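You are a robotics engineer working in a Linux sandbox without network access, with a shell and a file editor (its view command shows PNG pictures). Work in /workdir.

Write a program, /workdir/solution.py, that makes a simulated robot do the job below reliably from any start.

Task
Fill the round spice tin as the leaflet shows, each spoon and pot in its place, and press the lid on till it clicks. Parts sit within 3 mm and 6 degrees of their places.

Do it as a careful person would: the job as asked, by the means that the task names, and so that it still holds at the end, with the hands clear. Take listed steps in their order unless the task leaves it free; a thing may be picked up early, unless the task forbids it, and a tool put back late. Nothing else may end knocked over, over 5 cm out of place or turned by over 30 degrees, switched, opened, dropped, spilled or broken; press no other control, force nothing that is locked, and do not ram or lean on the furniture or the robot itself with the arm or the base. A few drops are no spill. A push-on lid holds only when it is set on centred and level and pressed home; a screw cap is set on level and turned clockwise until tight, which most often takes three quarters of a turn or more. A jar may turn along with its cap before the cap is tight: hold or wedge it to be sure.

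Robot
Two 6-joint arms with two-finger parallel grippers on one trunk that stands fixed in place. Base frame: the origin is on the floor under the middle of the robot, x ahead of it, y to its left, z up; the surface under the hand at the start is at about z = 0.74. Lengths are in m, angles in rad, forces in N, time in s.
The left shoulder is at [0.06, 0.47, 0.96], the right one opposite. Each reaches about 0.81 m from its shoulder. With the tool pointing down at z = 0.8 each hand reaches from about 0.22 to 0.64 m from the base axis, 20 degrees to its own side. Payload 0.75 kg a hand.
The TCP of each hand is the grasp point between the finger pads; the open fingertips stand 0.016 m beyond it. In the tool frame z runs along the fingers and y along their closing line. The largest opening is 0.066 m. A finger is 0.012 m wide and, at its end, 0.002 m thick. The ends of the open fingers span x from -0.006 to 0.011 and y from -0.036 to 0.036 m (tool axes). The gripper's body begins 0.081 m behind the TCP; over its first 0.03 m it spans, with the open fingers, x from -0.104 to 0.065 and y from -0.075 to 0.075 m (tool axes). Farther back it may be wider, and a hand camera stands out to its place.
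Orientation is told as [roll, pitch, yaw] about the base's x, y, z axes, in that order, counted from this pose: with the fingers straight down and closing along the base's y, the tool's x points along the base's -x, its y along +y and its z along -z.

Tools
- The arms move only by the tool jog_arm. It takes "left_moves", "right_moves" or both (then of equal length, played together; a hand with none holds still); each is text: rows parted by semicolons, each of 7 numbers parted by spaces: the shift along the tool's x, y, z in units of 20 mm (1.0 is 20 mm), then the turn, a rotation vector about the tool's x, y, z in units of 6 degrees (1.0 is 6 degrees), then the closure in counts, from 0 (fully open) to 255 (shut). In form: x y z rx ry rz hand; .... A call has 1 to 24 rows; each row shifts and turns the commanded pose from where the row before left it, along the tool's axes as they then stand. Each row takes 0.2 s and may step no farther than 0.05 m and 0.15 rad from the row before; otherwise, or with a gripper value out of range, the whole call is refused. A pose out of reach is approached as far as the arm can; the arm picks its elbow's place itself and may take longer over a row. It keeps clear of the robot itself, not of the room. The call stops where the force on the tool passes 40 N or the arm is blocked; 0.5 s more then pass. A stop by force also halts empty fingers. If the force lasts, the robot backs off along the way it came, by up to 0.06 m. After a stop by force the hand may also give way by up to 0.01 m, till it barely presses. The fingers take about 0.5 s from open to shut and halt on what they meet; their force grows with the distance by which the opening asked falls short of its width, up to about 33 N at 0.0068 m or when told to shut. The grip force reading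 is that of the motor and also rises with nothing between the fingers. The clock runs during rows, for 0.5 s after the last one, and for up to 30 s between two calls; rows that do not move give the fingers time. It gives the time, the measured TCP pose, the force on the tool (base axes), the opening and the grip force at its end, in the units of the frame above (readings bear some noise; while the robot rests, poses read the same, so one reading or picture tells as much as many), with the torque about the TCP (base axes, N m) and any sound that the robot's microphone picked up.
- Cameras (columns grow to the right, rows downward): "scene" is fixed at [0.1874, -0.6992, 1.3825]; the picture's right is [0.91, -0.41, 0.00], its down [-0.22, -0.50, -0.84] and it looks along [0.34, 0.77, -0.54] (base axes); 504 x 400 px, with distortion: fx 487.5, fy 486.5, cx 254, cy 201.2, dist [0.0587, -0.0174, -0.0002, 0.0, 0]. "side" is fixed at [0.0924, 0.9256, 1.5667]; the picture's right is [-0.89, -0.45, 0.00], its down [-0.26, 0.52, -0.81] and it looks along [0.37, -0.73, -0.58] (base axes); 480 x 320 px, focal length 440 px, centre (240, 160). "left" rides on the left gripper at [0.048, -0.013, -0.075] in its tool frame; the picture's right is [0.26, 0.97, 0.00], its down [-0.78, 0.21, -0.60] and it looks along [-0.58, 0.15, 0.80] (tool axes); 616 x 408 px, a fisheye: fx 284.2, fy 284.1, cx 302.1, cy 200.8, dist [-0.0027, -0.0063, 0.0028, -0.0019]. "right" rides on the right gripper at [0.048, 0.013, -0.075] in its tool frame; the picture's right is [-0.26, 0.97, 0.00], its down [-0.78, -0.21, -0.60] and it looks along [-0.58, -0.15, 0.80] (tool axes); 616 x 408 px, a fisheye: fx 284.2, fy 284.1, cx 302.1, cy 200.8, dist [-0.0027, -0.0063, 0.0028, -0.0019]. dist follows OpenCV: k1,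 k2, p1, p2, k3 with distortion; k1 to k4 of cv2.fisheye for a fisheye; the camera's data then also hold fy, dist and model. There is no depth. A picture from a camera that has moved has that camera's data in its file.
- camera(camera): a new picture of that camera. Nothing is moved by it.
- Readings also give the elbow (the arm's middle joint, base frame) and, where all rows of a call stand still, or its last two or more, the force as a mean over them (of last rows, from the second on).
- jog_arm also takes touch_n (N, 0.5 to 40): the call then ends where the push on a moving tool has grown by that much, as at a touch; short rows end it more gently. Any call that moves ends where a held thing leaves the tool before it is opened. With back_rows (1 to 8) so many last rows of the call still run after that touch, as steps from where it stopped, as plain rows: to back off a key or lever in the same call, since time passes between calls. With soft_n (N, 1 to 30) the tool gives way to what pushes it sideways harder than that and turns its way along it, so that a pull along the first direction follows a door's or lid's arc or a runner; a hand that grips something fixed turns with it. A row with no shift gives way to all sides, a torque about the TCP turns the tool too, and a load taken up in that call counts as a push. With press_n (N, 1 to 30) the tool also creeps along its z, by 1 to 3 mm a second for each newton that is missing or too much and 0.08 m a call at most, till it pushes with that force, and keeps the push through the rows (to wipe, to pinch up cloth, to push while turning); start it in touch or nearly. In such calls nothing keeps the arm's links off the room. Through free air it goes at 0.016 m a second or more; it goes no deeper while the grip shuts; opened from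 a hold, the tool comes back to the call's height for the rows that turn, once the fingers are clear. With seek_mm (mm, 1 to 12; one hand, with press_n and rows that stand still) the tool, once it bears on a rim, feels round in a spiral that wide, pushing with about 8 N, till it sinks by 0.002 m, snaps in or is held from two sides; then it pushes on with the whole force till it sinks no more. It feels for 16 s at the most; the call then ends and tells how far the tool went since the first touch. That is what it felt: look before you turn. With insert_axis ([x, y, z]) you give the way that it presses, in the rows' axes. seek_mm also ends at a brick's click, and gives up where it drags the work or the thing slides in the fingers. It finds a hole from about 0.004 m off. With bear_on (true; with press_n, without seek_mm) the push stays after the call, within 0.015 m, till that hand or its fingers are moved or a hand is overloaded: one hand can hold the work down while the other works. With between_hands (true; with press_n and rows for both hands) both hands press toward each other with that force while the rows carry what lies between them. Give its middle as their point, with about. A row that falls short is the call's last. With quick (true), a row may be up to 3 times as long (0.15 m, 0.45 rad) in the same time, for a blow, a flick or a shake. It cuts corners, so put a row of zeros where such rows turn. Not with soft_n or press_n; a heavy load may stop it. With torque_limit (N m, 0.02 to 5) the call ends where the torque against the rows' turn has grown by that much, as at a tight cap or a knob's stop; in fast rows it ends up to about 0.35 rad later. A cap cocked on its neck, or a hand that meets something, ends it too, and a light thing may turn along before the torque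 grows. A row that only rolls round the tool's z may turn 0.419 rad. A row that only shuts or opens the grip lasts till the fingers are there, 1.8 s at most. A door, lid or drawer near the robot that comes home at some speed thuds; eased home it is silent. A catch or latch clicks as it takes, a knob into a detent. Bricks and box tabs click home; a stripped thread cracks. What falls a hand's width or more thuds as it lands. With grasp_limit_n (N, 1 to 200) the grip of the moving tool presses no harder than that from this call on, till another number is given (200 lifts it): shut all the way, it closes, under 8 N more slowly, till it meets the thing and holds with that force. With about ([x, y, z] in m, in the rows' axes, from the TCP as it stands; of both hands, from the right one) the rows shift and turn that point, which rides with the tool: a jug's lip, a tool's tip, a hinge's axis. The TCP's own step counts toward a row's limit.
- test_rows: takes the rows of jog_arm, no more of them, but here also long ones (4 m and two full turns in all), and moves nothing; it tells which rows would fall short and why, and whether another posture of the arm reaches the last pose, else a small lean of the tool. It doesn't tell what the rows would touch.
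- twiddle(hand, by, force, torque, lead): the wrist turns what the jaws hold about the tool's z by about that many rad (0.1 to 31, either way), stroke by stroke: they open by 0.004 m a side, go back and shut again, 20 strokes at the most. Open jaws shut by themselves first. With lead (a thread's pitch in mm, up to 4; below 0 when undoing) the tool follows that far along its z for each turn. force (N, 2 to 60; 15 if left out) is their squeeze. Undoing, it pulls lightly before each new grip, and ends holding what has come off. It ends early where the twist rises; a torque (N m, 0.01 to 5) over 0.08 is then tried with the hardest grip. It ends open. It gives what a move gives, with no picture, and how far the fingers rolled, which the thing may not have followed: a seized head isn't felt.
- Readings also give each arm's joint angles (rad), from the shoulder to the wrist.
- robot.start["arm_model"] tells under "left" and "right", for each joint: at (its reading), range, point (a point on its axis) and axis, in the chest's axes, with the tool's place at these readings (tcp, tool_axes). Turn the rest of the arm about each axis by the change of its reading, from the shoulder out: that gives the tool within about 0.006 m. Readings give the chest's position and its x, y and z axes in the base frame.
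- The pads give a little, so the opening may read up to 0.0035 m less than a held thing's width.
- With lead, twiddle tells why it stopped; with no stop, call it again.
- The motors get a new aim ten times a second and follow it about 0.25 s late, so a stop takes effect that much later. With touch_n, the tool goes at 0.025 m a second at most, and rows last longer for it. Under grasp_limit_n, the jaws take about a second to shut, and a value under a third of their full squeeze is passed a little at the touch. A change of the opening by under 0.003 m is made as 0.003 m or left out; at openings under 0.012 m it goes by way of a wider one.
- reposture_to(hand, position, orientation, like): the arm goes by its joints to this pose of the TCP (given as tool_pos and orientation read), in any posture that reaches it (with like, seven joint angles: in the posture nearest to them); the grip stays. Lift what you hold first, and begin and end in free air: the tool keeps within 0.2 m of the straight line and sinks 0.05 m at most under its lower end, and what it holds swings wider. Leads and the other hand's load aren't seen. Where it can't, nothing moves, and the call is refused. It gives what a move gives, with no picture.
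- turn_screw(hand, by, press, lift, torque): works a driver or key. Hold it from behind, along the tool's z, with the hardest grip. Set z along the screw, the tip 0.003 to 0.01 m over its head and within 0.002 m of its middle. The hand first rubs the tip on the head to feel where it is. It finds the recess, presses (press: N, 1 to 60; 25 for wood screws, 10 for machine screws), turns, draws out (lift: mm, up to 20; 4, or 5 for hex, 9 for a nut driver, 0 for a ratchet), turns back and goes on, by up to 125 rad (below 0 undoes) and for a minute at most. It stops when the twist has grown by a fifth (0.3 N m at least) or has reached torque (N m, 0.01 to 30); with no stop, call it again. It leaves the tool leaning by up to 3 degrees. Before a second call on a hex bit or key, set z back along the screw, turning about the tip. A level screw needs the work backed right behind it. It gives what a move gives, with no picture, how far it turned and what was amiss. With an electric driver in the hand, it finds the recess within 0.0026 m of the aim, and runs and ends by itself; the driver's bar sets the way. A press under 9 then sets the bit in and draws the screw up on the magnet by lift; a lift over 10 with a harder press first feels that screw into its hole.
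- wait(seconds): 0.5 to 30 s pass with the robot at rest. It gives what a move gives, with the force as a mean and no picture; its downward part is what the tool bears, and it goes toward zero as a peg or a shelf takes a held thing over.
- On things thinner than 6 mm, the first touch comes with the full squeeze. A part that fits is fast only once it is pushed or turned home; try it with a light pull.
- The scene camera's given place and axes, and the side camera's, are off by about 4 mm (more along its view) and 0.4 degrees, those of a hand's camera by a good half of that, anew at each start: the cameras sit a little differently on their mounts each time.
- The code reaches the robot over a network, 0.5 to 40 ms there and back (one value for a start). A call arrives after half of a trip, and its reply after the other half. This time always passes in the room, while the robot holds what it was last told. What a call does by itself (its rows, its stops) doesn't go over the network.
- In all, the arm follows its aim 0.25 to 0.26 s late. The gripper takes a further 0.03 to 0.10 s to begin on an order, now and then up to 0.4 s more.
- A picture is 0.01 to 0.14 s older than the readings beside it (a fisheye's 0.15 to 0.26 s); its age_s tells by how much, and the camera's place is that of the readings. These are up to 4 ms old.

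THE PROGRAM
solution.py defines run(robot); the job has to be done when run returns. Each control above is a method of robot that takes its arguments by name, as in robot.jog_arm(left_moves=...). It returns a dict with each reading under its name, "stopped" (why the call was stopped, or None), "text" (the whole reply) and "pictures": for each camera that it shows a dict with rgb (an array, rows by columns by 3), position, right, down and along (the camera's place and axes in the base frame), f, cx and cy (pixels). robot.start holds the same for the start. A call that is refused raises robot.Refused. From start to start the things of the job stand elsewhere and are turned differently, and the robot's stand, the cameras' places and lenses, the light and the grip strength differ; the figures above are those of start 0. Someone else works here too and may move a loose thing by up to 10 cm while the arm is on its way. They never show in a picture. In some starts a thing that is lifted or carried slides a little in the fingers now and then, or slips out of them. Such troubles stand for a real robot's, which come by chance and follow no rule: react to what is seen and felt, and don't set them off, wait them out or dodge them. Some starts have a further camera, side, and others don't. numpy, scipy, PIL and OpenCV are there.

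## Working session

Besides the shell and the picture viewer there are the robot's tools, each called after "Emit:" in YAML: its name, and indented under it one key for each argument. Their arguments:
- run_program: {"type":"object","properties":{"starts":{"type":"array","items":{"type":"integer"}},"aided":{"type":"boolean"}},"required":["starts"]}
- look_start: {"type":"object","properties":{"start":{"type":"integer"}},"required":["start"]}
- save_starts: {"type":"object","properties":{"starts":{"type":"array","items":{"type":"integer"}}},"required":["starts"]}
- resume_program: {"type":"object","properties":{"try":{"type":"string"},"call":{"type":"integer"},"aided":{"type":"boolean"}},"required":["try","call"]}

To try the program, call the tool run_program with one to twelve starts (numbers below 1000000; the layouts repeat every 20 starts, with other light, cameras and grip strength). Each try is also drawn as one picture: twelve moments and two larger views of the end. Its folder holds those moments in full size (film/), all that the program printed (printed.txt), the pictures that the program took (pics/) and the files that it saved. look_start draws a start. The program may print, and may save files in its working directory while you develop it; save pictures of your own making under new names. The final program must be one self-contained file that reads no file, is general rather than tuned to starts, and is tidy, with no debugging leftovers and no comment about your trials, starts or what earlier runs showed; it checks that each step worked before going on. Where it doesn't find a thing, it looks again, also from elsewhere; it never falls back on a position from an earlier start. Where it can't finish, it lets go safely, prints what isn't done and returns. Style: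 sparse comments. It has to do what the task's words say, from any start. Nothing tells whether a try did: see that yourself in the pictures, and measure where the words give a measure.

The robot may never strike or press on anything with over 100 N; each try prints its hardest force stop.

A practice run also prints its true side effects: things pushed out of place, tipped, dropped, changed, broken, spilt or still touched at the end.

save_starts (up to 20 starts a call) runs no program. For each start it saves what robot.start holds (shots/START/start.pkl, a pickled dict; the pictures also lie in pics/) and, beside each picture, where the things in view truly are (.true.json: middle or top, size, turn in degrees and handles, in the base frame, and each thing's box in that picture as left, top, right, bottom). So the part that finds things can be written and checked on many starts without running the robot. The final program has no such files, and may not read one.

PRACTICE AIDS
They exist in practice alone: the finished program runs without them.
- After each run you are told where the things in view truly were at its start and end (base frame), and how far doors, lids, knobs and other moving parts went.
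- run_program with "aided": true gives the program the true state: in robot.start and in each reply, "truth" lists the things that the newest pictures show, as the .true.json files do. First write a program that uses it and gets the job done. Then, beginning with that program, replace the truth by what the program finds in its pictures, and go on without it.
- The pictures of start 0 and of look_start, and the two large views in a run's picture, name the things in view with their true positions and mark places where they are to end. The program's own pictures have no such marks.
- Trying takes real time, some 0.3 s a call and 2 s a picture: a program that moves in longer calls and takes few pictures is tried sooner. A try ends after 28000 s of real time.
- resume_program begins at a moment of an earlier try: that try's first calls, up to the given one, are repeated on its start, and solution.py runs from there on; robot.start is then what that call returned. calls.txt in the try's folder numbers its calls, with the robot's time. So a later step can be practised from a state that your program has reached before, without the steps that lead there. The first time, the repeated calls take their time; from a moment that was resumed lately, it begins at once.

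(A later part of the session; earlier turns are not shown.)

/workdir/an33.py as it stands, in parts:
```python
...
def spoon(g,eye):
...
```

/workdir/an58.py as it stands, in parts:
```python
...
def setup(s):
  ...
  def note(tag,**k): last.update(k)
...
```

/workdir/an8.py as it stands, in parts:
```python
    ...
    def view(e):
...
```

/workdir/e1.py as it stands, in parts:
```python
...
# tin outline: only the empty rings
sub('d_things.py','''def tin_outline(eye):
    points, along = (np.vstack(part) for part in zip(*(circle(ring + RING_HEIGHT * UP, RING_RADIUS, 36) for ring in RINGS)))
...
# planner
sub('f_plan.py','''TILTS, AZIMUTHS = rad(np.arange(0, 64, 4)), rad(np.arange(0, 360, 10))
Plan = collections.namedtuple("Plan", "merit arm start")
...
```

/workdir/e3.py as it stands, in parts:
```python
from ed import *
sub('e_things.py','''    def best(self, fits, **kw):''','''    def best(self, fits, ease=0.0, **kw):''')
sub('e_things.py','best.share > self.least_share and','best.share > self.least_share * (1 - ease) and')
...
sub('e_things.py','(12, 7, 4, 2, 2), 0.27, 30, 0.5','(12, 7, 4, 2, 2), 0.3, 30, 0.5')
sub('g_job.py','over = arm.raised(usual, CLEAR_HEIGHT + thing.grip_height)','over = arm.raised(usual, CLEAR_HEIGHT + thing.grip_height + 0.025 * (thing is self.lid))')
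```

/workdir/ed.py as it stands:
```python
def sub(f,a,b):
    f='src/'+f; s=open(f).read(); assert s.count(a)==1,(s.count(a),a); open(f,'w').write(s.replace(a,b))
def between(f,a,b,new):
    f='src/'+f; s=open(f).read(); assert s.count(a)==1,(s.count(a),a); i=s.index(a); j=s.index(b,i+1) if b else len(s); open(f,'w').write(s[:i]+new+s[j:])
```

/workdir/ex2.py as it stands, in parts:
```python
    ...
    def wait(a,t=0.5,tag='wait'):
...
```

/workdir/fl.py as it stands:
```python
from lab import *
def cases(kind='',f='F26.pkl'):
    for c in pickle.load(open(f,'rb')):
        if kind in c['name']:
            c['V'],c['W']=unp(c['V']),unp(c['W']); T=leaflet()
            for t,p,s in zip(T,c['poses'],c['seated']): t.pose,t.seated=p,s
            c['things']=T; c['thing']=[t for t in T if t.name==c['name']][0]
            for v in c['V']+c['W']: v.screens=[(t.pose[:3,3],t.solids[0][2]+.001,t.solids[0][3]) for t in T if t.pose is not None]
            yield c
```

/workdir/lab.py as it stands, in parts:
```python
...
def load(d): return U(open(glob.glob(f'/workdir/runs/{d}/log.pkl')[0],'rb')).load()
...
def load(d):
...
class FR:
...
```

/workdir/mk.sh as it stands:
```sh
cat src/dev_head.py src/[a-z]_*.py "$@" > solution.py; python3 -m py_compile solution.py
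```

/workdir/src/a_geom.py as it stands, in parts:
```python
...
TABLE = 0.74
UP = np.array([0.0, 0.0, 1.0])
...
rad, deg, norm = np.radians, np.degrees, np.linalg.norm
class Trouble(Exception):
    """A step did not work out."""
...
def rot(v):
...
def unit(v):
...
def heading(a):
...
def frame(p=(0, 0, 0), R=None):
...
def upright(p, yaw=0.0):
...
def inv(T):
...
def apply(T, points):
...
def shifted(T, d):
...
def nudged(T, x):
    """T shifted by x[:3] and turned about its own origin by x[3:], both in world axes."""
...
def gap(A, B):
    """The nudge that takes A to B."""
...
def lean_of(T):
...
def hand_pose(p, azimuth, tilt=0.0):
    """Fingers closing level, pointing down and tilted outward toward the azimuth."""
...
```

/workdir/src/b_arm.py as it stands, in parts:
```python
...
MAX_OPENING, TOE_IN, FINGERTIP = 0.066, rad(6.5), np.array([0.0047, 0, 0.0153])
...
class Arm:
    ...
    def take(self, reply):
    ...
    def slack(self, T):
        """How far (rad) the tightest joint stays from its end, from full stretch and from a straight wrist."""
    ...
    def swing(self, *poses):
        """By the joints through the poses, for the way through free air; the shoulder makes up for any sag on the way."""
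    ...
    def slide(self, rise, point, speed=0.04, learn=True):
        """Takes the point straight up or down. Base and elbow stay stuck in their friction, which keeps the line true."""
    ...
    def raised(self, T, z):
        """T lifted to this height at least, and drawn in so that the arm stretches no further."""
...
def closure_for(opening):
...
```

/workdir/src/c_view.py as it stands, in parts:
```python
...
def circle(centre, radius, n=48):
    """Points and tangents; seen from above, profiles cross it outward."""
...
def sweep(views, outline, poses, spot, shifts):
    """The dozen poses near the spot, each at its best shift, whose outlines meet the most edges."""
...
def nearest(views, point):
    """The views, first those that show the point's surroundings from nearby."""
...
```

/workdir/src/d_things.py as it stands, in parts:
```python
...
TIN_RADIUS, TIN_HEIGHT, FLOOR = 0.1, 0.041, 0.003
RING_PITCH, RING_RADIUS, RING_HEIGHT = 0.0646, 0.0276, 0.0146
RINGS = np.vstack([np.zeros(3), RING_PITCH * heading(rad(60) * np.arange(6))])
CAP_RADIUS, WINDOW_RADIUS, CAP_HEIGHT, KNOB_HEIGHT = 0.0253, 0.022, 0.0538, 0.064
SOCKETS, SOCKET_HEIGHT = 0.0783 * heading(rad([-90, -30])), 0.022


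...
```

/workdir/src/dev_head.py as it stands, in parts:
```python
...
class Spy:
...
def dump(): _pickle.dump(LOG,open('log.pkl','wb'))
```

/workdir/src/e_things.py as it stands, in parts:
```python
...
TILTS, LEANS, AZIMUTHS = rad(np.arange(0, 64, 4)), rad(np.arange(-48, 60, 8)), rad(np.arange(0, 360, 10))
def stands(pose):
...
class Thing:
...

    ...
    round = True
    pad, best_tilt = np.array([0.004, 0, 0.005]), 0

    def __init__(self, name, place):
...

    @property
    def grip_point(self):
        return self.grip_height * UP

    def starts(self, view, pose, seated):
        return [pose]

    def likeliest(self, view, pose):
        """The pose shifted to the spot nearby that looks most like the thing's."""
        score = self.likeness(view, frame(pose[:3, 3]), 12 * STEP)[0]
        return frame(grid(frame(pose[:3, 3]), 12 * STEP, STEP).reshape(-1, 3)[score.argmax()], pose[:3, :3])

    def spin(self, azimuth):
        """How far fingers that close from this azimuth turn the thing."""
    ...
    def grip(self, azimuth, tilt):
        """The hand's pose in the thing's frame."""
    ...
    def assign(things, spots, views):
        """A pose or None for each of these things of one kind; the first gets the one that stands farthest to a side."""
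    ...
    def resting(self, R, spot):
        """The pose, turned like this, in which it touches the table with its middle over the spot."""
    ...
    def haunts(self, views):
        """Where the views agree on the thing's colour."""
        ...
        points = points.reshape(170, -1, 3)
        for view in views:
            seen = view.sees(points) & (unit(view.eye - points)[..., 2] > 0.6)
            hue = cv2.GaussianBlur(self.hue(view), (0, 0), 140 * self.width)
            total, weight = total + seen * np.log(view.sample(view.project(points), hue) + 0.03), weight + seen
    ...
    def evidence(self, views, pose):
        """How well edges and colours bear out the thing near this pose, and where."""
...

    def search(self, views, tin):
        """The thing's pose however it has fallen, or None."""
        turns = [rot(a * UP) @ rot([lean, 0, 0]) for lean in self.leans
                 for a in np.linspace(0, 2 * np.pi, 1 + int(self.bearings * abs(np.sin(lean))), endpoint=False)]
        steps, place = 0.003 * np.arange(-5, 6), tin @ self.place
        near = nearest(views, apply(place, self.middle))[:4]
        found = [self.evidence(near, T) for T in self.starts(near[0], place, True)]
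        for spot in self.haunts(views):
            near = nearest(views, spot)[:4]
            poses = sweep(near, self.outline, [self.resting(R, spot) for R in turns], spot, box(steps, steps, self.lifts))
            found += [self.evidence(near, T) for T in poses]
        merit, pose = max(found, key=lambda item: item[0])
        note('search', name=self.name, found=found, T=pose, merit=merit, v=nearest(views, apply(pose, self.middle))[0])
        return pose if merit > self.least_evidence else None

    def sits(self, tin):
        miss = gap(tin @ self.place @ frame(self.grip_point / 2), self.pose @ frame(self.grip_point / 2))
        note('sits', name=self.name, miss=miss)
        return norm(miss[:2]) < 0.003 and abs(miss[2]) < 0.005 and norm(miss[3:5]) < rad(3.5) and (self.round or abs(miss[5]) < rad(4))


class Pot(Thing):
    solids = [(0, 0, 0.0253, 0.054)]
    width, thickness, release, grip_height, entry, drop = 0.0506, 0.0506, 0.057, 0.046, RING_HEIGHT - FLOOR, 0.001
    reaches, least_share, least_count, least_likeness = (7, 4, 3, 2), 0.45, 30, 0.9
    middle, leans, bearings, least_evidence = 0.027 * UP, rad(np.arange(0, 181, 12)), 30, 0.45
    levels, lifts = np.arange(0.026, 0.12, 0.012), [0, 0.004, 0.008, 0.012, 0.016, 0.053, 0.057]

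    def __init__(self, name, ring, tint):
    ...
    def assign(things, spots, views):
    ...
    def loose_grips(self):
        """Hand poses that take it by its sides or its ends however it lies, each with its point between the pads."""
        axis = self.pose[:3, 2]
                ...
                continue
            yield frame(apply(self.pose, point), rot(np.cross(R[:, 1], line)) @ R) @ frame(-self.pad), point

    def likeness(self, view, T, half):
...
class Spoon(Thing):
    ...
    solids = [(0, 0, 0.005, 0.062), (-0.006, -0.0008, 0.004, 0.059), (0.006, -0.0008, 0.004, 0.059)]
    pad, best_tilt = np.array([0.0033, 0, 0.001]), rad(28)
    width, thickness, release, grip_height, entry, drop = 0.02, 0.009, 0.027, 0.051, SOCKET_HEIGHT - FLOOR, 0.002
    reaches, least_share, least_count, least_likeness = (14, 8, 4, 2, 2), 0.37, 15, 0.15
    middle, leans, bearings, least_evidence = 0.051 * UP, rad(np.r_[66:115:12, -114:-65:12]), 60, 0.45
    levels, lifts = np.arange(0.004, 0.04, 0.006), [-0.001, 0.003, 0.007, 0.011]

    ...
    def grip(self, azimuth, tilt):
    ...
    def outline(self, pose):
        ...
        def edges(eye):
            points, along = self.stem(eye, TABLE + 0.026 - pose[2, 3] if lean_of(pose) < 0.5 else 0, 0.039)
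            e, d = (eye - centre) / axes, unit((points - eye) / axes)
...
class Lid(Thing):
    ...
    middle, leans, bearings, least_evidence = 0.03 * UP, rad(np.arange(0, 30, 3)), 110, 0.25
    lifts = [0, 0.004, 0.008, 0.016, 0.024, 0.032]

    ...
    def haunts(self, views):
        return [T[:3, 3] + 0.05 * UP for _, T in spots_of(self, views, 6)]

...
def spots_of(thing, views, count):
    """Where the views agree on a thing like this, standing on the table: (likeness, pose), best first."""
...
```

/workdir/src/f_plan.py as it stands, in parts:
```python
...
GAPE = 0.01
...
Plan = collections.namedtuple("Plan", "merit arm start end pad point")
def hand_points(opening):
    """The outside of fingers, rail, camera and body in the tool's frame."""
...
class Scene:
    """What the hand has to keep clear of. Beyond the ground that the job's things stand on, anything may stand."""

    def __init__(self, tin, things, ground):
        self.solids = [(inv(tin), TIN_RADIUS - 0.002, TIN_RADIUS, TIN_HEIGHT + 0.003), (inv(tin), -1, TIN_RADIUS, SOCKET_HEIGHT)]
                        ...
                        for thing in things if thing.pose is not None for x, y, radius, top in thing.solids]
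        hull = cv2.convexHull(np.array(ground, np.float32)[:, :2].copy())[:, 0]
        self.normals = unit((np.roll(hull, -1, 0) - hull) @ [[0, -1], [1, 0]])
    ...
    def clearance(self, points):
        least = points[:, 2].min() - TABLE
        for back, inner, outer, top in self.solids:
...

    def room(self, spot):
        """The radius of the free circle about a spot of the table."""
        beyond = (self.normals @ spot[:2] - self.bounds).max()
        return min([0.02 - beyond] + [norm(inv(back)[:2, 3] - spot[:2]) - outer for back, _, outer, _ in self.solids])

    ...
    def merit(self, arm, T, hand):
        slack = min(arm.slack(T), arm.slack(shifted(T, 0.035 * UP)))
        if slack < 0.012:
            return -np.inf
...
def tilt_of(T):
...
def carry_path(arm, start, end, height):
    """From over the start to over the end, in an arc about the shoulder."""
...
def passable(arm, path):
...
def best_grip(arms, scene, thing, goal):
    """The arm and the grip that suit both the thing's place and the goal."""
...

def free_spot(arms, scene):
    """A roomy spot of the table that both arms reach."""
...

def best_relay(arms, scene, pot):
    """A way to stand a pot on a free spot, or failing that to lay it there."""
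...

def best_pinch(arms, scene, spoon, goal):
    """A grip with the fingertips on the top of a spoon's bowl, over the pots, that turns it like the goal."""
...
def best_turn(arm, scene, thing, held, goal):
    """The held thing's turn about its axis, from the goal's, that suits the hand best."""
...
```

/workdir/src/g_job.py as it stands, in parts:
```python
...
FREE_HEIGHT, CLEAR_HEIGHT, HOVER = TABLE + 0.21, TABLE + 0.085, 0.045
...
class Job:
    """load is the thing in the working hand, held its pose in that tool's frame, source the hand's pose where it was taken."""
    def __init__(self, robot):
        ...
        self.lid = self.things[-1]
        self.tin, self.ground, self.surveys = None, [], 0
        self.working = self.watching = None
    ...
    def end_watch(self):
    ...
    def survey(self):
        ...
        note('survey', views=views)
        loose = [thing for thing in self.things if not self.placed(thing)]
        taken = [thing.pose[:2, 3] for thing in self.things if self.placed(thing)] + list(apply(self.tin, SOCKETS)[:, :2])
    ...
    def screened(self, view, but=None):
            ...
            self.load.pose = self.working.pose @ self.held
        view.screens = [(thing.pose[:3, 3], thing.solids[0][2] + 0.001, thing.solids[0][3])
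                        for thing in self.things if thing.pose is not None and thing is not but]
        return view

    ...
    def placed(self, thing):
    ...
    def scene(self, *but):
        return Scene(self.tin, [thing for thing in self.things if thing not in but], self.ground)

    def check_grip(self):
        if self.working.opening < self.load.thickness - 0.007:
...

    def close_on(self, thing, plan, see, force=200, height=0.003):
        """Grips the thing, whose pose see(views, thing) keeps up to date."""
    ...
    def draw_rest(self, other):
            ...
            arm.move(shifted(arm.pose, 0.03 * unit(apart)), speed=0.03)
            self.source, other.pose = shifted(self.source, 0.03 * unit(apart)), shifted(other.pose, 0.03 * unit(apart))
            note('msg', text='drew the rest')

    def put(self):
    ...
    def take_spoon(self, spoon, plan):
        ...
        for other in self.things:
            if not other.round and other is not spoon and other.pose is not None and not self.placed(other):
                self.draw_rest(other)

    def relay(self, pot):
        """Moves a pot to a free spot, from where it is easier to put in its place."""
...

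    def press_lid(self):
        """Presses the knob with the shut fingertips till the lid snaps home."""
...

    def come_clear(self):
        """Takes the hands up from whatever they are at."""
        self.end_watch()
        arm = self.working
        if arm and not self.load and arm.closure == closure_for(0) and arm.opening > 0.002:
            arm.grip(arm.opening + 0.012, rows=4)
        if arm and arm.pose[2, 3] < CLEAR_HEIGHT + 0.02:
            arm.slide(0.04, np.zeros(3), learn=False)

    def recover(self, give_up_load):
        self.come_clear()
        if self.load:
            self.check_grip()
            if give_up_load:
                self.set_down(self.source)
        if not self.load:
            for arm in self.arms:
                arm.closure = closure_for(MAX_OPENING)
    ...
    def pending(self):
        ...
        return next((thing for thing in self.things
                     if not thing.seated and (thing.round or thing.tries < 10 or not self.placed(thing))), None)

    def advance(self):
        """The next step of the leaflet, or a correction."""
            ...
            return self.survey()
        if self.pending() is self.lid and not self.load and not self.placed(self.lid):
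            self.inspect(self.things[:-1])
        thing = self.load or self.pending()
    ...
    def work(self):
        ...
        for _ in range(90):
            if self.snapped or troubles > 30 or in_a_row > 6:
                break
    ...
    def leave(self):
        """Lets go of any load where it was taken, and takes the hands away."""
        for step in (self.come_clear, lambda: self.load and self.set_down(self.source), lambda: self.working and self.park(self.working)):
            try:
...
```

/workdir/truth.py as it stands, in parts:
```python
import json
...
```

```bash
cd /workdir && python3 - <<'E'
from ed import *
between('e_things.py','''    def search(self, views, tin):''','''    def sits(self, tin):''','''    def search(self, views, tin):
        """The thing's pose however it has fallen, or None. Its present pose, if any, is favoured."""
        turns = [rot(a * UP) @ rot([lean, 0, 0]) for lean in self.leans
                 for a in np.linspace(0, 2 * np.pi, 1 + int(self.bearings * abs(np.sin(lean))), endpoint=False)]
        steps, place = 0.003 * np.arange(-5, 6), tin @ self.place
        near = nearest(views, apply(place, self.middle))[:4]
        found = [self.evidence(near, T) for T in self.starts(near[0], place, True)]
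        if self.pose is not None:
            found.append((self.evidence(nearest(views, apply(self.pose, self.middle))[:4], self.pose)[0] + 0.1, self.pose))
        for spot in self.haunts(views):
            near = nearest(views, spot)[:4]
            poses = [shifted(self.resting(R, spot), floor * UP) for R in turns for floor in self.floors]
            found += [self.evidence(near, T) for T in sweep(near, self.outline, poses, spot, box(steps, steps, [-0.003, 0, 0.003]))]
        merit, pose = max(found, key=lambda item: item[0] + 0.03 * item[1][2, 2])
        note('search', name=self.name, found=found, T=pose, merit=merit, v=nearest(views, apply(pose, self.middle))[0])
        if merit < self.least_evidence:
            return self.pose
        flat = self.laid_flat(pose)
        return flat if np.abs(gap(flat, pose) / ([0.005] * 3 + [0.15] * 3)).max() < 1 and norm((pose - tin)[:2, 3]) > TIN_RADIUS else pose

    def laid_flat(self, pose):
        """The nearest pose in which it stands or lies on the bare table."""
        axis = pose[:3, 2]
        goal = np.sign(axis[2]) * UP if abs(axis[2]) > 0.7 else unit(axis * [1, 1, 0])
        return self.resting(rot(np.cross(axis, goal)) @ pose[:3, :3], apply(pose, self.middle))

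''')
sub('e_things.py','''levels, lifts = np.arange(0.026, 0.12, 0.012), [0, 0.004, 0.008, 0.012, 0.016, 0.053, 0.057]''','''levels, floors = np.arange(0.026, 0.12, 0.012), [0.002, 0.012, 0.056]''')
sub('e_things.py','''levels, lifts = np.arange(0.004, 0.04, 0.006), [-0.001, 0.003, 0.007, 0.011]''','''levels, floors = np.arange(0.004, 0.04, 0.006), [0.001, 0.01]''')
sub('e_things.py','''    lifts = [0, 0.004, 0.008, 0.016, 0.024, 0.032]''','''    floors = [0.002, 0.013, 0.024, 0.035]''')
sub('e_things.py','''        return [T[:3, 3] + 0.05 * UP for _, T in spots_of(self, views, 6)]''','''        for view in views:
            view.screens = []
        return [T[:3, 3] + 0.05 * UP for _, T in spots_of(self, views, 8) if abs(T[1, 3]) < 0.3][:4]''')
sub('e_things.py','''    pad, best_tilt = np.array([0.0033, 0, 0.001]), rad(28)
''','''    tip, best_tilt = FINGERTIP - [0, 0, 0.002], rad(28)
''')
sub('e_things.py','''    def starts(self, view, pose, seated):
        spots =''','''    @property
    def pad(self):
        return np.array([0.0033, 0, 0.001]) if stands(self.pose) else self.tip

    def loose_grips(self):
        """Hand poses that take its bowl by the edges however it lies, each with the points of tool and spoon that meet."""
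        for azimuth, tilt in itertools.product(AZIMUTHS, LEANS):
            T = hand_pose(apply(self.pose, self.grip_point), azimuth, tilt) @ frame(-self.tip)
            if abs(T[:3, 1] @ self.pose[:3, 2]) < 0.1 and abs(T[:3, 1] @ self.pose[:3, 0]) > 0.8:
                yield T, self.tip, self.grip_point

    def starts(self, view, pose, seated):
        spots =''')
sub('e_things.py','''each with its point between the pads."""''','''each with the points of tool and pot that meet."""''')
sub('e_things.py','''@ frame(-self.pad), point
''','''@ frame(-self.pad), self.pad, point
''')
between('f_plan.py','''    def __init__(self, tin, things, ground):''','''        hull = cv2''','''    def __init__(self, tin, things, rest, ground):
        self.solids = [(inv(tin), TIN_RADIUS - 0.002, TIN_RADIUS, TIN_HEIGHT + 0.003), (inv(tin), -1, TIN_RADIUS, FLOOR)]
        self.solids += [(inv(tin @ frame(ring)), RING_RADIUS - 0.001, RING_RADIUS + 0.001, RING_HEIGHT) for ring in RINGS]
        self.solids += [(inv(tin @ frame(socket)), -1, 0.008, SOCKET_HEIGHT) for socket in SOCKETS]
        self.solids += [(frame(-spot), -1, 0.015, REST_HEIGHT) for spot in rest]
        self.solids += [(inv(thing.pose @ frame([x, y, 0])), -1, radius, top)
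                        for thing in things if thing.pose is not None for x, y, radius, top in thing.solids]
        self.backs = np.array([solid[0] for solid in self.solids])
        self.sizes = np.array([solid[1:] for solid in self.solids]).T[..., None]
''')
between('f_plan.py','''        least = points[:, 2].min() - TABLE''','''    def room(''','''        p, (inner, outer, top) = self.backs[:, :3, :3] @ points.T + self.backs[:, :3, 3:], self.sizes
        r = np.hypot(p[:, 0], p[:, 1])
        return min(points[:, 2].min() - TABLE, np.max([r - outer, inner - r, p[:, 2] - top, -p[:, 2]], 0).min())

''')
sub('f_plan.py','''[norm(inv(back)[:2, 3] - spot[:2]) - outer for back, _, outer, _ in self.solids])''','''[norm(apply(inv(back), top / 2 * UP)[:2] - spot[:2]) - outer for back, _, outer, top in self.solids])''')
sub('f_plan.py','''        slack = min(arm.slack(T), arm.slack(shifted(T, 0.035 * UP)))
''','''        slack = min(arm.slack(T), arm.slack(shifted(T, 0.035 * UP))) if abs(T[2, 1]) < 0.2 else 0
''')
between('f_plan.py','''def best_relay(''','''def best_pinch(''','''def best_relay(arms, scene, thing):
    """A way to stand a pot on a free spot, or else to lay the thing there with its top toward where a hand can come from."""
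    spot, hand, options = free_spot(arms, scene), hand_points(thing.width + GAPE), []
    ends = [hand_pose(spot + 0.65 * thing.width * UP, azimuth, tilt) @ frame(-thing.pad * thing.round - FINGERTIP * (not thing.round)) for azimuth in AZIMUTHS for tilt in LEANS]
    merits = {arm: np.array([scene.merit(arm, T, hand) - 0.6 * tilt_of(T) ** 2 for T in ends]) for arm in arms}
    turns, ease = np.array(ends)[:, :3, :3], np.max(list(merits.values()), 0)[2::len(LEANS)].clip(-10)
    for arm, (start, pad, point) in itertools.product(arms, thing.loose_grips()):
        axes = turns @ (inv(start) @ thing.pose)[:3, 2]
        lean, way = np.arccos(axes[:, 2].clip(-1, 1)), np.round(np.arctan2(axes[:, 1], axes[:, 0]) / AZIMUTHS[1]).astype(int)
        cost = np.select([(lean < rad(30)) & thing.round, np.abs(lean - rad(90)) < rad(20)], [8 * lean, 12 + 3 * np.abs(lean - rad(90)) - ease[way]], np.inf)
        totals = scene.merit(arm, start, hand) - 0.6 * tilt_of(start) ** 2 + merits[arm] - cost
        options += [(totals[k], arm, start, turns[k], pad, point) for k in np.argsort(-totals)[:8] if totals[k] > -np.inf]
    for merit, arm, start, R, pad, point in sorted(options, key=lambda option: -option[0])[:300]:
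        held = inv(start) @ thing.pose
        end = shifted(thing.resting(R @ held[:3, :3], spot), 0.0015 * UP) @ inv(held)
        if scene.merit(arm, end, hand) > -np.inf and passable(arm, carry_path(arm, start, end, max(start[2, 3], end[2, 3]) + 0.08)):
            note('plan', name='relay', h=arm.name, merit=merit, start=start, end=end)
            return Plan(merit, arm, start, end, pad, point)
    return None


''')
sub('f_plan.py','''@ frame(-thing.pad * thing.round - FINGERTIP * (not thing.round)) for''','''@ frame(-thing.tip) for''')
sub('e_things.py','''    pad, best_tilt = np.array([0.004, 0, 0.005]), 0
''','''    pad = tip = np.array([0.004, 0, 0.005])
    best_tilt = 0
''')
sub('d_things.py','''SOCKETS, SOCKET_HEIGHT = 0.0783 * heading(rad([-90, -30])), 0.022
''','''SOCKETS, SOCKET_HEIGHT, REST_HEIGHT = 0.0783 * heading(rad([-90, -30])), 0.022, 0.026
''')
sub('e_things.py','''TABLE + 0.026 - pose[2, 3]''','''TABLE + REST_HEIGHT - pose[2, 3]''')

sub('g_job.py','''self.tin, self.ground, self.surveys = None, [], 0''','''self.tin, self.rest, self.ground, self.surveys = None, [], [], 0''')
between('g_job.py','''        loose = [thing for thing in self.things if not self.placed(thing)]''','''    @property
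    def filled(''','''        self.locate(views)

    def locate(self, views):
        """First as things standing on the table; what had gone missing is also sought in any other pose."""
        loose = [thing for thing in self.things if not self.placed(thing)]
        missing = [thing for thing in loose if thing.pose is None and thing.round]
        for kind in (Spoon, Pot, Lid):
            things = [thing for thing in loose if isinstance(thing, kind)]
            if things:
                apart = TIN_RADIUS + 0.8 * max(solid[2] for solid in kind.solids)
                spots = [(score, T) for score, T in spots_of(things[0], views, 21) if norm((T - self.tin)[:2, 3]) > apart]
                for thing, pose in zip(things, kind.assign(things, spots, views)):
                    thing.pose, thing.seated = pose, False
        feet = [spoon.pose[:3, 3] * [1, 1, 0] + TABLE * UP for spoon in loose if not spoon.round and spoon.pose is not None]
        if len(feet) == 2 and norm(feet[0] - feet[1]) < 0.08:
            self.rest = np.mean(feet, 0) + np.linspace(-0.04, 0.04, 5)[:, None] * unit(feet[0] - feet[1])
        for thing in loose:
            if self.surveys > 1 and (thing.pose is None or thing in missing):
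                thing.pose = thing.search([self.screened(view, thing) for view in views], self.tin)
            if thing.pose is not None:
                self.ground += list(circle(apply(thing.pose, thing.middle), thing.solids[0][2] + 0.005, 16)[0])
        note('found', poses={t.name + str(i): t.pose for i, t in enumerate(self.things)})

''')
sub('g_job.py','''        view.screens = [(thing.pose[:3, 3], thing.solids[0][2] + 0.001, thing.solids[0][3])
                        for thing in self.things if thing.pose is not None and thing is not but]
''','''        view.screens = [thing.screen for thing in self.things if thing.pose is not None and thing is not but]
''')
sub('e_things.py','''    def starts(self, view, pose, seated):
        return [pose]
''','''    @property
    def screen(self):
        _, _, radius, top = self.solids[0]
        return apply(self.pose, top / 2 * UP) - top / 2 * UP, radius + 0.001, top

    def starts(self, view, pose, seated):
        return [pose]
''')
sub('g_job.py','''if thing not in but], self.ground)''','''if thing not in but], self.rest, self.ground)''')
sub('g_job.py','''            self.source, other.pose = shifted(self.source, 0.03 * unit(apart)), shifted(other.pose, 0.03 * unit(apart))
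''','''            self.source, other.pose = shifted(self.source, 0.03 * unit(apart)), shifted(other.pose, 0.03 * unit(apart))
            self.rest = [spot + 0.03 * unit(apart) for spot in self.rest]
''')
sub('g_job.py','''            if not other.round and other is not spoon and other.pose is not None and not self.placed(other):''','''            if not other.round and other is not spoon and other.pose is not None and stands(other.pose) and not self.placed(other):''')
between('g_job.py','''    def check_grip(self):''','''    def close_on(''','''    def holds(self):
        """Whether the load is still in the hand; if not, its place is unknown."""
        if self.load and self.working.opening < self.load.thickness - 0.007:
            self.load.pose, self.load = None, None
        return self.load is not None

    def check_grip(self):
        name = self.load.name
        if not self.holds():
            raise Trouble("the %s has slipped out" % name)

''')
between('g_job.py','''    def relay(self, pot):''','''    def press_lid(''','''    def relay(self, thing, plan):
        """Moves a thing to a free spot, from where it is easier to put in its place."""
        self.close_on(thing, plan, self.see_loose)
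        self.set_down(plan.end)
        thing.pose = thing.laid_flat(thing.pose)

    def fetch(self, thing):
        """Picks the thing up, or brings it nearer to that."""
        if thing.pose is None:
            raise Trouble("the %s was not found" % thing.name)
        scene, pot, fallen = self.scene(thing), isinstance(thing, Pot), not stands(thing.pose)
        plan = None if pot and fallen else best_grip(self.arms, scene, thing, self.tin @ thing.place)
        awkward = not plan or pot and plan.merit < -4.5 and thing.tries == 1
        detour = best_relay(self.arms, scene, thing) if awkward and thing is not self.lid else None
        if detour:
            self.relay(thing, detour)
        elif not plan:
            raise Trouble("no grip was found for the %s" % thing.name)
        elif thing.round or fallen:
            self.close_on(thing, plan, self.see_loose)
        else:
            self.take_spoon(thing, plan)

''')
between('g_job.py','''    def come_clear(self):''','''        if not self.load:
            for arm''','''    def come_clear(self):
        """Takes the hands up from whatever they are at."""
        self.end_watch()
        arm = self.working
        if arm:
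            arm.take(self.robot.wait(seconds=1.5))
            if not self.holds() and arm.closure == closure_for(0) and arm.opening > 0.002:
                arm.grip(arm.opening + 0.012, rows=4)
            if arm.pose[2, 3] < CLEAR_HEIGHT + 0.02:
                arm.slide(0.04, np.zeros(3), learn=False)

    def recover(self, give_up_load):
        self.come_clear()
        if self.holds() and give_up_load:
            self.set_down(self.source)
''')
sub('g_job.py','''lambda: self.load and self.set_down''','''lambda: self.holds() and self.set_down''')
sub('g_job.py','''        if self.pending() is self.lid and not self.load and not self.placed(self.lid):
''','''        if self.pending() is self.lid and not self.load and not self.covered():
''')
sub('g_job.py','''    def advance(self):''','''    def covered(self):
        return self.lid.pose is None or norm((self.lid.pose - self.tin)[:2, 3]) < 1.9 * TIN_RADIUS

    def advance(self):''')
sub('g_job.py','thing.tries < 10 or','thing.tries < 14 or')
E
cat an58.py | head -40
```

```text
from lab import *
from truth import truth
import time
def setup(s):
    st=pickle.load(open(f'shots/{s}/start.pkl','rb')); arms=[Arm(FR(st),h) for h in('left','right')]
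    tr={}
    for t in truth(s): tr.setdefault(t['name'],[]).append(t)
    t=tr['spice tin'][0]; tin=upright([*t['centre'][:2],TABLE],rad(t['yaw'])); things=leaflet(); ground=list(circle(tin[:3,3],.1,16)[0])
    sp=sorted(tr.get('spice spoon',[]),key=lambda t:-t['centre'][1])
    for th in things:
        t=(sp.pop(0) if sp else None) if th.name=='spoon' else tr.get('spice tin lid' if th.name=='lid' else th.name,[None])[0]
        if t: th.pose=upright([*t['centre'][:2],TABLE+.008*(th.name=='spoon')],rad(t['yaw'])); ground+=list(circle(th.pose[:3,3],th.solids[0][2]+.005,16)[0])
    return arms,tin,things,ground
if __name__=='__main__':
  last={}
  def note(tag,**k): last.update(k)
  import lab; lab.note=note
  for s in range(0,20,2):
    arms,tin,things,ground=setup(s); out=''
    for th in things[:-1]:
        if th.round and th.pose is not None:
            sc=Scene(tin,[t for t in things if t is not th],ground); p=best_grip(arms,sc,th,tin@th.place)
            out+=' | %s %s'%(th.name[:2],'none' if not p else '%s%d %.1f c%.0f'%(p.arm.name[0],deg(tilt_of(p.start)),p.merit,1e3*sc.clearance(apply(last['end'],hand_points(th.release)))))
        th.pose=tin@th.place
    print(s,out)
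```

```bash
cd /workdir && cat > an74.py <<'E'
from fl import *
import lab,time
R={}
lab.note=lambda t,**k:R.update({t:k})
def job(c):
    j=Job(FR(pickle.load(open('shots/%d/start.pkl'%(int(c['id'][:2])%20),'rb')))); j.things=c['things']; j.lid=j.things[-1]; j.tin=c['tin']; j.surveys=2
    j.ground=list(circle(j.tin[:3,3],.1,16)[0])+[[.66,-.13,0],[.6,.15,0],[.33,.13,0]]; return j
if __name__=='__main__':
  out={}; first=set()
  for n,c in enumerate(cases('')):
    if n%2!=int(sys.argv[1]): continue
    j=job(c); t0=time.time(); th=c['thing']
    old=[t.pose for t in j.things]
    for t in j.things:
        if t.pose is None and t is not th and not(t.name=='spoon' and th.name=='spoon'): t.search=lambda *a:None
    for v in c['V']: v.screens=[]
    j.locate(c['V']); m={'spoon':.031,'lid':.032}.get(c['name'],.027)*UP
    F=[t for t in j.things if t.name==th.name]
    print(c['id'],c['name'][:5],c['tilt'],'%ds'%(time.time()-t0),['d%d l%d'%(1e3*norm(apply(t.pose,m)-c['c']),deg(lean_of(t.pose))) if t.pose is not None else None for t in F],
      'moved',[(t.name[:4],None if t.pose is None else int(1e3*norm((t.pose-o)[:3,3]))) for t,o in zip(j.things,old) if o is not None and t.name!=th.name and (t.pose is None or norm((t.pose-o)[:3,3])>.006)],flush=True)
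    out[c['id']]=([t.pose for t in j.things],j.rest,j.ground)
  pickle.dump(out,open('v/loc%s.pkl'%sys.argv[1],'wb'))
E
export OMP_NUM_THREADS=1; (python3 an74.py 0 > v/o1.txt 2>&1 &  python3 an74.py 1 > v/o2.txt 2>&1; wait); sort v/o1.txt v/o2.txt
```

```text
Still running in the background as job /tmp/bash_jobs.1000/ccf7786a57a2 (pid 7430).
```

```bash
cd /workdir && sort v/o1.txt v/o2.txt
```

```text
40/0 spoon 77 32s ['d241 l0', 'd3 l72'] moved []
40/1 turme 107 40s ['d0 l107'] moved [('spoo', None)]
40/2 chill 107 36s ['d0 l108'] moved [('spoo', None)]
40/3 coria 0 53s ['d0 l0'] moved [('spoo', 302)]
40/4 lid 0 41s ['d284 l18'] moved [('spoo', None)]
41/0 spoon 88 33s ['d76 l0', 'd2 l89'] moved []
41/1 salt  34 55s ['d2 l32'] moved [('spoo', 81)]
42/0 spoon 88 34s ['d70 l0', 'd3 l89'] moved []
42/1 carda 0 38s ['d2 l3'] moved [('spoo', 30)]
42/2 turme 90 36s ['d2 l90'] moved [('spoo', 31), ('pepp', 18)]
42/3 chill 0 40s ['d1 l0'] moved [('spoo', 31), ('pepp', 18)]
42/4 lid 17 41s ['d2 l16'] moved [('spoo', 30), ('pepp', 18)]
44/0 spoon 91 34s ['d159 l0', 'd1 l89'] moved []
45/0 spoon 88 35s ['d174 l0', 'd2 l89'] moved []
45/1 carda 0 39s ['d1 l0'] moved [('spoo', 139)]
45/2 turme 72 41s ['d1 l72'] moved [('spoo', 139)]
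45/3 chill 0 37s ['d1 l0'] moved [('spoo', 140)]
45/4 lid 0 46s ['d3 l0'] moved [('spoo', 152)]
46/0 spoon 88 34s ['d126 l0', 'd1 l89'] moved []
46/1 salt  72 54s ['d1 l72'] moved [('spoo', 98)]
46/2 carda 0 38s ['d0 l0'] moved [('spoo', 99)]
46/3 turme 63 35s ['d1 l62'] moved [('spoo', 99)]
46/4 lid 17 38s ['d0 l16'] moved [('spoo', 99)]
47/0 spoon 105 31s ['d313 l0', 'd2 l101'] moved []
47/1 turme 180 47s ['d1 l177'] moved [('spoo', 339)]
47/2 chill 0 80s ['d2 l0'] moved [('spoo', 340)]
47/4 lid 18 38s ['d2 l17'] moved [('spoo', 340)]
48/1 peppe 0 54s ['d1 l2'] moved [('spoo', 158)]
48/3 lid 22 44s ['d1 l21'] moved [('spoo', 196)]
49/1 turme 0 38s ['d2 l0'] moved [('spoo', 38)]
49/3 coria 90 54s ['d1 l90'] moved [('spoo', 38)]
```

```bash
cd /workdir && cat > an75.py <<'E'
from an58 import *
def chain(arms,tin,things,ground,rest,th):
    out=''
    for k in range(4):
        sc=Scene(tin,[t for t in things if t is not th],rest,ground); pot=isinstance(th,Pot); fallen=not stands(th.pose)
        p=None if pot and fallen else best_grip(arms,sc,th,tin@th.place)
        if p: return out+' D%s%.1f(%d>%d)'%(p.arm.name[0],p.merit,deg(tilt_of(p.start)),deg(tilt_of(p.end)))
        p=best_relay(arms,sc,th)
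        if not p: return out+' NONE'
        T=p.end@inv(p.start)@th.pose; out+=' R%s%.1f(%d>%d l%d)'%(p.arm.name[0],p.merit,deg(tilt_of(p.start)),deg(tilt_of(p.end)),deg(lean_of(T))); th.pose=th.laid_flat(T)
    return out+' LOOP'
def body(th): return apply(th.pose,np.vstack([circle(np.array([x,y,z]),r,12)[0] for x,y,r,top in th.solids for z in np.linspace(0,top,4)]))
if __name__=='__main__':
  kind=sys.argv[1]; rng=np.random.default_rng(1)
  for s in range(int(sys.argv[2]),20,int(sys.argv[3])):
    arms,tin,things,ground=setup(s); feet=[t.pose[:3,3]-.008*UP for t in things[:2] if t.pose is not None]
    rest=np.mean(feet,0)+np.linspace(-.04,.04,5)[:,None]*unit(feet[0]-feet[1]) if len(feet)==2 else []
    i=0 if kind[0]=='s' else rng.integers(2,9); th=things[i]
    if th.pose is None: continue
    for t in things[:i]: t.pose=tin@t.place
    home=th.pose[:3,3].copy(); sc=Scene(tin,[t for t in things if t is not th],rest,ground); intin=kind[-1]=='t'
    for _ in range(5000):
        p=(tin@th.place)[:3,3]+rng.normal(0,.03,3) if intin else home+rng.uniform()*(tin[:3,3]-home)+rng.normal(0,.03,3)
        lean=rad(90) if not intin else rad(rng.choice([34,63,72,90,107,180])) if i else rad(rng.choice([77,90,105]))
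        th.pose=shifted(th.resting(rot(rng.uniform(0,6.3)*UP)@rot([lean,0,0]),p),intin*rng.uniform(.003,.015)*UP)
        if sc.clearance(body(th))>-.001 and intin==(norm((th.pose-tin)[:2,3])<.1): break
    else: continue
    t0=time.time(); print(s,th.name[:4],(100*th.pose[:2,3]).round(),'l%d dir %d'%(deg(lean),deg(np.arctan2(th.pose[1,2],th.pose[0,2]))),chain(arms,tin,things,ground,rest,th),'%ds'%(time.time()-t0),flush=True)
E
export OMP_NUM_THREADS=1; (python3 an75.py p 0 2 > v/o1.txt 2>&1; python3 an75.py pt 1 2 >> v/o1.txt 2>&1) &  (python3 an75.py s 0 2 > v/o2.txt 2>&1;python3 an75.py st 1 2 >> v/o2.txt 2>&1); wait; cat v/o1.txt v/o2.txt
```

```text
0 chil [49. -4.] l90 dir 104  Rl-6.6(32>-39 l18) Dr-2.6(0>0) 1s
2 chil [48.  1.] l90 dir -95  Rr-9.3(40>-48 l2) Dr-2.7(0>0) 1s
4 salt [43.  1.] l90 dir -154  Rl-17.2(24>8 l89) Rr-5.8(32>-40 l17) Dr-1.2(23>24) 3s
6 pepp [45.  5.] l90 dir -130  Rl-7.1(-7>56 l26) Dl-2.5(19>20) 1s
8 card [34. -3.] l90 dir 53  Rl-7.6(40>-31 l18) Dr-0.7(23>24) 1s
10 card [33.  0.] l90 dir 45  Rl-7.9(-8>56 l26) Dr-0.7(24>24) 1s
12 chil [44. -1.] l90 dir 41  Rl-15.7(24>8 l89) Rl-5.2(32>-39 l17) Dr-2.7(0>0) 2s
14 cori [47. -4.] l90 dir -175  Rl-7.8(48>-40 l2) Dr-2.8(3>4) 1s
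16 turm [31. 10.] l90 dir 50  Rl-6.8(-48>40 l2) Dr-1.3(11>12) 1s
18 cumi [60.  8.] l90 dir 141  Rl-3.9(32>-48 l10) Dl-1.0(39>40) 1s
1 chil [ 41. -21.] l107 dir -146  Rr-17.9(0>-8 l99) Rl-4.0(-31>55 l2) Dr-3.0(0>0) 2s
3 card [49. -9.] l90 dir 156  Rr-14.4(24>-24 l89) Rl-5.2(-24>40 l26) Dr-0.7(23>24) 2s
5 pepp [33. -5.] l72 dir -141  Rl-6.8(7>56 l23) Dl-2.9(19>19) 1s
7 salt [ 40. -14.] l180 dir 143  Rl-18.8(56>-24 l100) Rl-7.2(31>-31 l26) Dl-1.5(35>36) 2s
9 salt [41. -9.] l107 dir -159  Rr-10.6(47>-40 l19) Dl-0.9(40>39) 1s
11 cori [ 32. -15.] l63 dir -162  Rr-4.5(40>-24 l1) Dr-2.9(24>24) 1s
13 cori [ 36. -13.] l180 dir 40  Rr-25.0(-48>24 l108) Rl-5.3(31>-39 l18) Dr-3.1(3>4) 3s
15 cumi [37. -3.] l72 dir -11  Rr-6.4(-16>56 l0) Dl-0.9(40>40) 1s
17 salt [40. -9.] l72 dir -151  Rr-7.8(24>-48 l0) Dl-1.2(32>32) 1s
19 card [ 51. -12.] l180 dir 134  Rr-20.3(-40>32 l108) Rl-5.4(-31>56 l2) Dr-1.0(16>16) 2s
0 spoo [51. -1.] l90 dir 22  NONE 0s
2 spoo [51. -6.] l90 dir -178  Dr-11.1(-38>52) 0s
4 spoo [54.  7.] l90 dir -41  NONE 0s
6 spoo [61.  3.] l90 dir 85  NONE 0s
8 spoo [66.  4.] l90 dir 141  NONE 0s
10 spoo [ 51. -10.] l90 dir 94  Rr-26.0(32>32 l90) Rr-25.5(31>31 l90) Rr-25.5(31>31 l90) Rr-25.5(31>31 l90) LOOP 3s
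12 spoo [63.  9.] l90 dir -148  NONE 0s
14 spoo [48. -9.] l90 dir -172  Dr-11.9(-33>56) 0s
16 spoo [54. -7.] l90 dir 150  Dr-11.7(-30>60) 0s
18 spoo [56.  9.] l90 dir 22  NONE 0s
1 spoo [ 32. -19.] l105 dir 22  Rr-21.2(-24>-16 l97) Dr-9.5(-34>56) 1s
3 spoo [ 36. -13.] l105 dir -80  Dr-13.6(-45>60) 0s
5 spoo [ 39. -21.] l77 dir -179  Dr-12.9(-25>52) 0s
7 spoo [ 41. -19.] l77 dir 105  Dr-6.2(-37>40) 0s
9 spoo [ 43. -21.] l105 dir 75  Rr-24.3(24>24 l104) Dr-11.5(-34>56) 1s
11 spoo [ 38. -15.] l77 dir -154  Dr-13.8(-21>56) 0s
13 spoo [ 42. -18.] l77 dir -157  Dr-16.0(-21>56) 0s
15 spoo [ 31. -13.] l77 dir -43  Dr-10.2(-21>56) 0s
17 spoo [ 34. -20.] l105 dir 121  Dr-12.0(-49>56) 0s
19 spoo [ 40. -14.] l105 dir -118  NONE 0s
```

```bash
cd /workdir && python3 - <<'E'
from ed import *
between('f_plan.py','''def free_spot(''','''def best_pinch(''','''def free_spots(arms, scene):
    """Roomy spots of the table that both arms reach, with their merits."""
    spots = box(np.arange(0.27, 0.55, 0.01), np.arange(-0.2, 0.205, 0.01), [TABLE])
    rooms = np.array([scene.room(spot) for spot in spots])
    merits = 30 * rooms.clip(0, 0.075) - 9 * np.max([norm(spots[:, :2] - arm.shoulder[:2], axis=1) for arm in arms], 0)
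    chosen = []
    for k in np.argsort(-merits):
        if rooms[k] > 0.038 and all(norm(spots[k] - spot) > 0.045 for _, spot in chosen):
            chosen.append((merits[k], spots[k]))
    return chosen[:8]


def best_relay(arms, scene, thing):
    """A way to stand a pot on a free spot, or else to lay the thing there with its top toward where a hand can come from."""
    hand, options = hand_points(thing.width + GAPE), []
    turns = np.array([hand_pose(np.zeros(3), azimuth, tilt) for azimuth in AZIMUTHS for tilt in LEANS])

    def merit(arm, T):
        return scene.merit(arm, T, hand) - 0.6 * tilt_of(T) ** 2

    starts = [(merit(arm, start), arm, start, pad, point) for arm in arms for start, pad, point in thing.loose_grips()]
    for worth, spot in free_spots(arms, scene):
        ends = {arm: np.array([merit(arm, frame(spot + 0.6 * thing.width * UP) @ T @ frame(-thing.tip)) for T in turns]) for arm in arms}
        ease = np.max(list(ends.values()), 0).reshape(len(AZIMUTHS), -1)[:, np.searchsorted(LEANS, rad(-33))].clip(-15)
        for first, arm, start, pad, point in (option for option in starts if option[0] > -np.inf):
            held = inv(start) @ thing.pose
            axes = turns[:, :3, :3] @ held[:3, 2]
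            lean, way = np.arccos(axes[:, 2].clip(-1, 1)), np.round(np.arctan2(axes[:, 1], axes[:, 0]) / AZIMUTHS[1]).astype(int)
            totals = worth + first + ends[arm] - np.select([(lean < rad(30)) & thing.round, np.abs(lean - rad(90)) < rad(20)],
                                                           [10 * lean, 12 + 5 * np.abs(lean - rad(90)) - 2 * ease[way]], np.inf)
            options += [(totals[k], arm, start, held, turns[k] @ held, spot, pad, point) for k in np.argsort(-totals)[:6] if totals[k] > -np.inf]
    for total, arm, start, held, turned, spot, pad, point in sorted(options, key=lambda option: -option[0])[:1000]:
        laid = shifted(thing.resting(turned[:3, :3], spot), 0.0015 * UP)
        end = laid @ inv(held)
        if (scene.room(laid[:3, 3]) > 0.008 and merit(arm, end) > -np.inf
                and passable(arm, carry_path(arm, start, end, max(start[2, 3], end[2, 3]) + 0.08))):
            note('plan', name='relay', h=arm.name, merit=total, start=start, end=end)
            return Plan(total, arm, start, end, pad, point)
    return None


''')
sub('e_things.py','''abs(T[:3, 1] @ self.pose[:3, 2]) < 0.1 and abs(T[:3, 1] @ self.pose[:3, 0]) > 0.8:''','''abs(T[:3, 1] @ self.pose[:3, 0]) > 0.72:''')
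between('e_things.py','''        flat = self.laid_flat(pose)''','''    def sits(self, tin):''','''        flat = self.laid_flat(pose)
        on_table = pose[:3, 2] @ flat[:3, 2] > 0.985 and abs(apply(pose - flat, self.middle)[2]) < 0.005
        return flat if on_table and norm((pose - tin)[:2, 3]) > TIN_RADIUS else pose

    def laid_flat(self, pose):
        """The nearest pose in which it stands or lies on the bare table."""
        side, lean = np.copysign(rad(90), pose[2, 1]), round(lean_of(pose) / rad(90))
        R = rot((np.arctan2(pose[1, 2], pose[0, 2]) + side) * UP) @ rot([lean * side, 0, 0])
        return self.resting(R, apply(pose, self.middle))

''')
E
export OMP_NUM_THREADS=1; (python3 an75.py p 0 4 > v/o1.txt 2>&1; python3 an75.py pt 1 4 >> v/o1.txt 2>&1) &  (python3 an75.py s 0 1 > v/o2.txt 2>&1); wait; cat v/o1.txt v/o2.txt
```

```text
0 chil [49. -4.] l90 dir 104  Rl-10.4(32>-39 l18) Dr-3.6(28>28) 3s
4 chil [47.  3.] l90 dir -95  Rr-12.6(31>-40 l18) Dr-4.0(28>28) 3s
8 salt [37.  2.] l90 dir -48  Rr-11.0(-40>39 l10) Dr-0.6(28>28) 2s
12 pepp [37. -1.] l90 dir 3  Rl-16.6(24>-7 l90) Rl-5.2(-40>48 l2) Dr-3.2(35>36) 6s
16 cori [48. -2.] l90 dir 156  Rl-13.6(16>-48 l26) Dr-3.8(24>24) 3s
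1 chil [ 41. -21.] l107 dir -146  Rr-21.7(0>-16 l91) Rl-7.3(-24>55 l10) Dr-3.0(0>0) 6s
5 card [ 48. -11.] l90 dir 156  Rr-13.9(-8>56 l26) Dr-0.7(20>20) 2s
9 pepp [36. -4.] l72 dir -141  Rl-12.1(7>56 l23) Dl-3.1(20>19) 3s
13 salt [ 40. -14.] l180 dir 143  Rl-27.6(-48>24 l108) Rl-13.4(32>-32 l26) Dl-1.3(32>32) 3s
17 salt [ 37. -10.] l107 dir -159  Rr-18.3(47>-47 l11) Dl-1.3(32>32) 1s
0 spoo [51. -1.] l90 dir 22  Rr-28.5(40>40 l90) Dr-8.2(-33>56) 1s
1 spoo [50. -7.] l90 dir -178  Dr-11.1(-38>52) 0s
2 spoo [52.  8.] l90 dir -41  Rl-37.4(-32>-24 l96) Dr-9.3(-46>44) 2s
3 spoo [60.  2.] l90 dir 85  Rl-57.3(-24>-15 l83) Rl-33.0(15>24 l83) Dr-10.2(-30>60) 2s
4 spoo [ 51. -10.] l90 dir 94  Rr-27.9(24>8 l103) Dr-8.9(-33>56) 1s
5 spoo [65. 10.] l90 dir -148  NONE 1s
6 spoo [50. -8.] l90 dir -172  Dr-11.3(-37>52) 0s
7 spoo [52. -6.] l90 dir 150  Dl-10.8(-33>56) 0s
8 spoo [54. -6.] l90 dir 99  Rr-34.6(24>0 l108) Dr-9.8(-46>44) 1s
9 spoo [51. -7.] l90 dir 52  Rr-50.3(31>32 l90) Rr-50.5(31>32 l90) Rr-50.5(31>32 l90) Rr-50.5(31>32 l90) LOOP 3s
10 spoo [57.  9.] l90 dir -99  Rr-36.9(56>40 l75) Dr-11.7(-30>60) 1s
11 spoo [52.  0.] l90 dir 44  Rr-52.8(48>31 l105) Rr-49.7(24>23 l90) Rr-49.7(24>23 l90) Rr-49.7(24>24 l90) LOOP 5s
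12 spoo [ 54. -11.] l90 dir -167  Dr-12.3(-42>48) 0s
13 spoo [68.  2.] l90 dir 101  NONE 1s
14 spoo [56.  9.] l90 dir 9  Rl-31.8(24>24 l90) Dr-10.4(-30>60) 1s
15 spoo [58.  7.] l90 dir 128  Rl-41.1(8>24 l105) Rl-36.4(24>24 l90) Rl-36.4(24>24 l90) Rl-36.4(24>24 l90) LOOP 5s
16 spoo [56.  6.] l90 dir -82  Rl-35.3(32>31 l90) Dr-11.8(-33>56) 1s
17 spoo [54.  1.] l90 dir 24  NONE 1s
18 spoo [ 52. -13.] l90 dir -178  Dr-10.5(-38>52) 0s
19 spoo [60. 18.] l90 dir -60  Rl-38.8(24>32 l83) Dr-12.8(-30>60) 1s
```

```bash
cd /workdir && python3 - <<'E'
from ed import *
sub('g_job.py','''            if self.snapped or troubles > 30 or in_a_row > 6:''','''            if self.snapped or troubles > 30 or in_a_row > 6 or max(thing.tries for thing in self.things) > 16:''')
E
cat > ex10.py <<'E'


_run=run; _put=Job.put; _print=print
def print(*a,**k): _print(*[str(x).replace('Trying again:','!').replace('the ','').replace(' has slipped out',' slip')[:70] for x in a],**dict(k,end=' '))
def _drop(j):
    th,arm=j.load,j.working; i=j.things.index(th)
    if i not in PICK: return _put(j)
    PICK.remove(i); where=int(RNG.integers(0,9))
    end=j.tin@th.place@upright(np.zeros(3),best_turn(arm,j.scene(th),th,j.held,j.tin@th.place))@inv(j.held)
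    arm.slide(.025,j.held[:3,3],.06)
    arm.swing(*carry_path(arm,arm.pose,end,CLEAR_HEIGHT+th.grip_height+.025*(th is j.lid))[:where+1])
    if th.round and th is not j.lid and where<6:
        T=nudged(arm.pose,np.r_[0,0,0,arm.pose[:3,1]*rad(RNG.uniform(25,45))*(1 if tilt_of(arm.pose)>.3 else -1)])
        if arm.slack(T)>0: arm.swing(T)
    arm.grip(arm.opening+.008,rows=6); arm.swing(arm.raised(arm.pose,arm.pose[2,3]+.06)); arm.grip(0,rows=4); note('msg',text='DROP %s %d'%(th.name,where)); j.check_grip()
Job.put=_drop
def run(robot):
    global RNG,PICK
    RNG=np.random.default_rng(int(1e6*abs(robot.start['left_tool_pos'][0]+robot.start['right_tool_pos'][2]*1.37)))
    PICK=[int(RNG.integers(0,2))]*(RNG.uniform()<SPOON)+list(RNG.choice(np.arange(2,9),POTS,replace=False))+[9]*(RNG.uniform()<LID)
    try: _run(Spy(robot))
    finally: dump()
SPOON,POTS,LID=0,3,1
E
sh mk.sh ex10.py; rm -rf runs/00* runs/01[0-8]*
```

```text
(no output)
```

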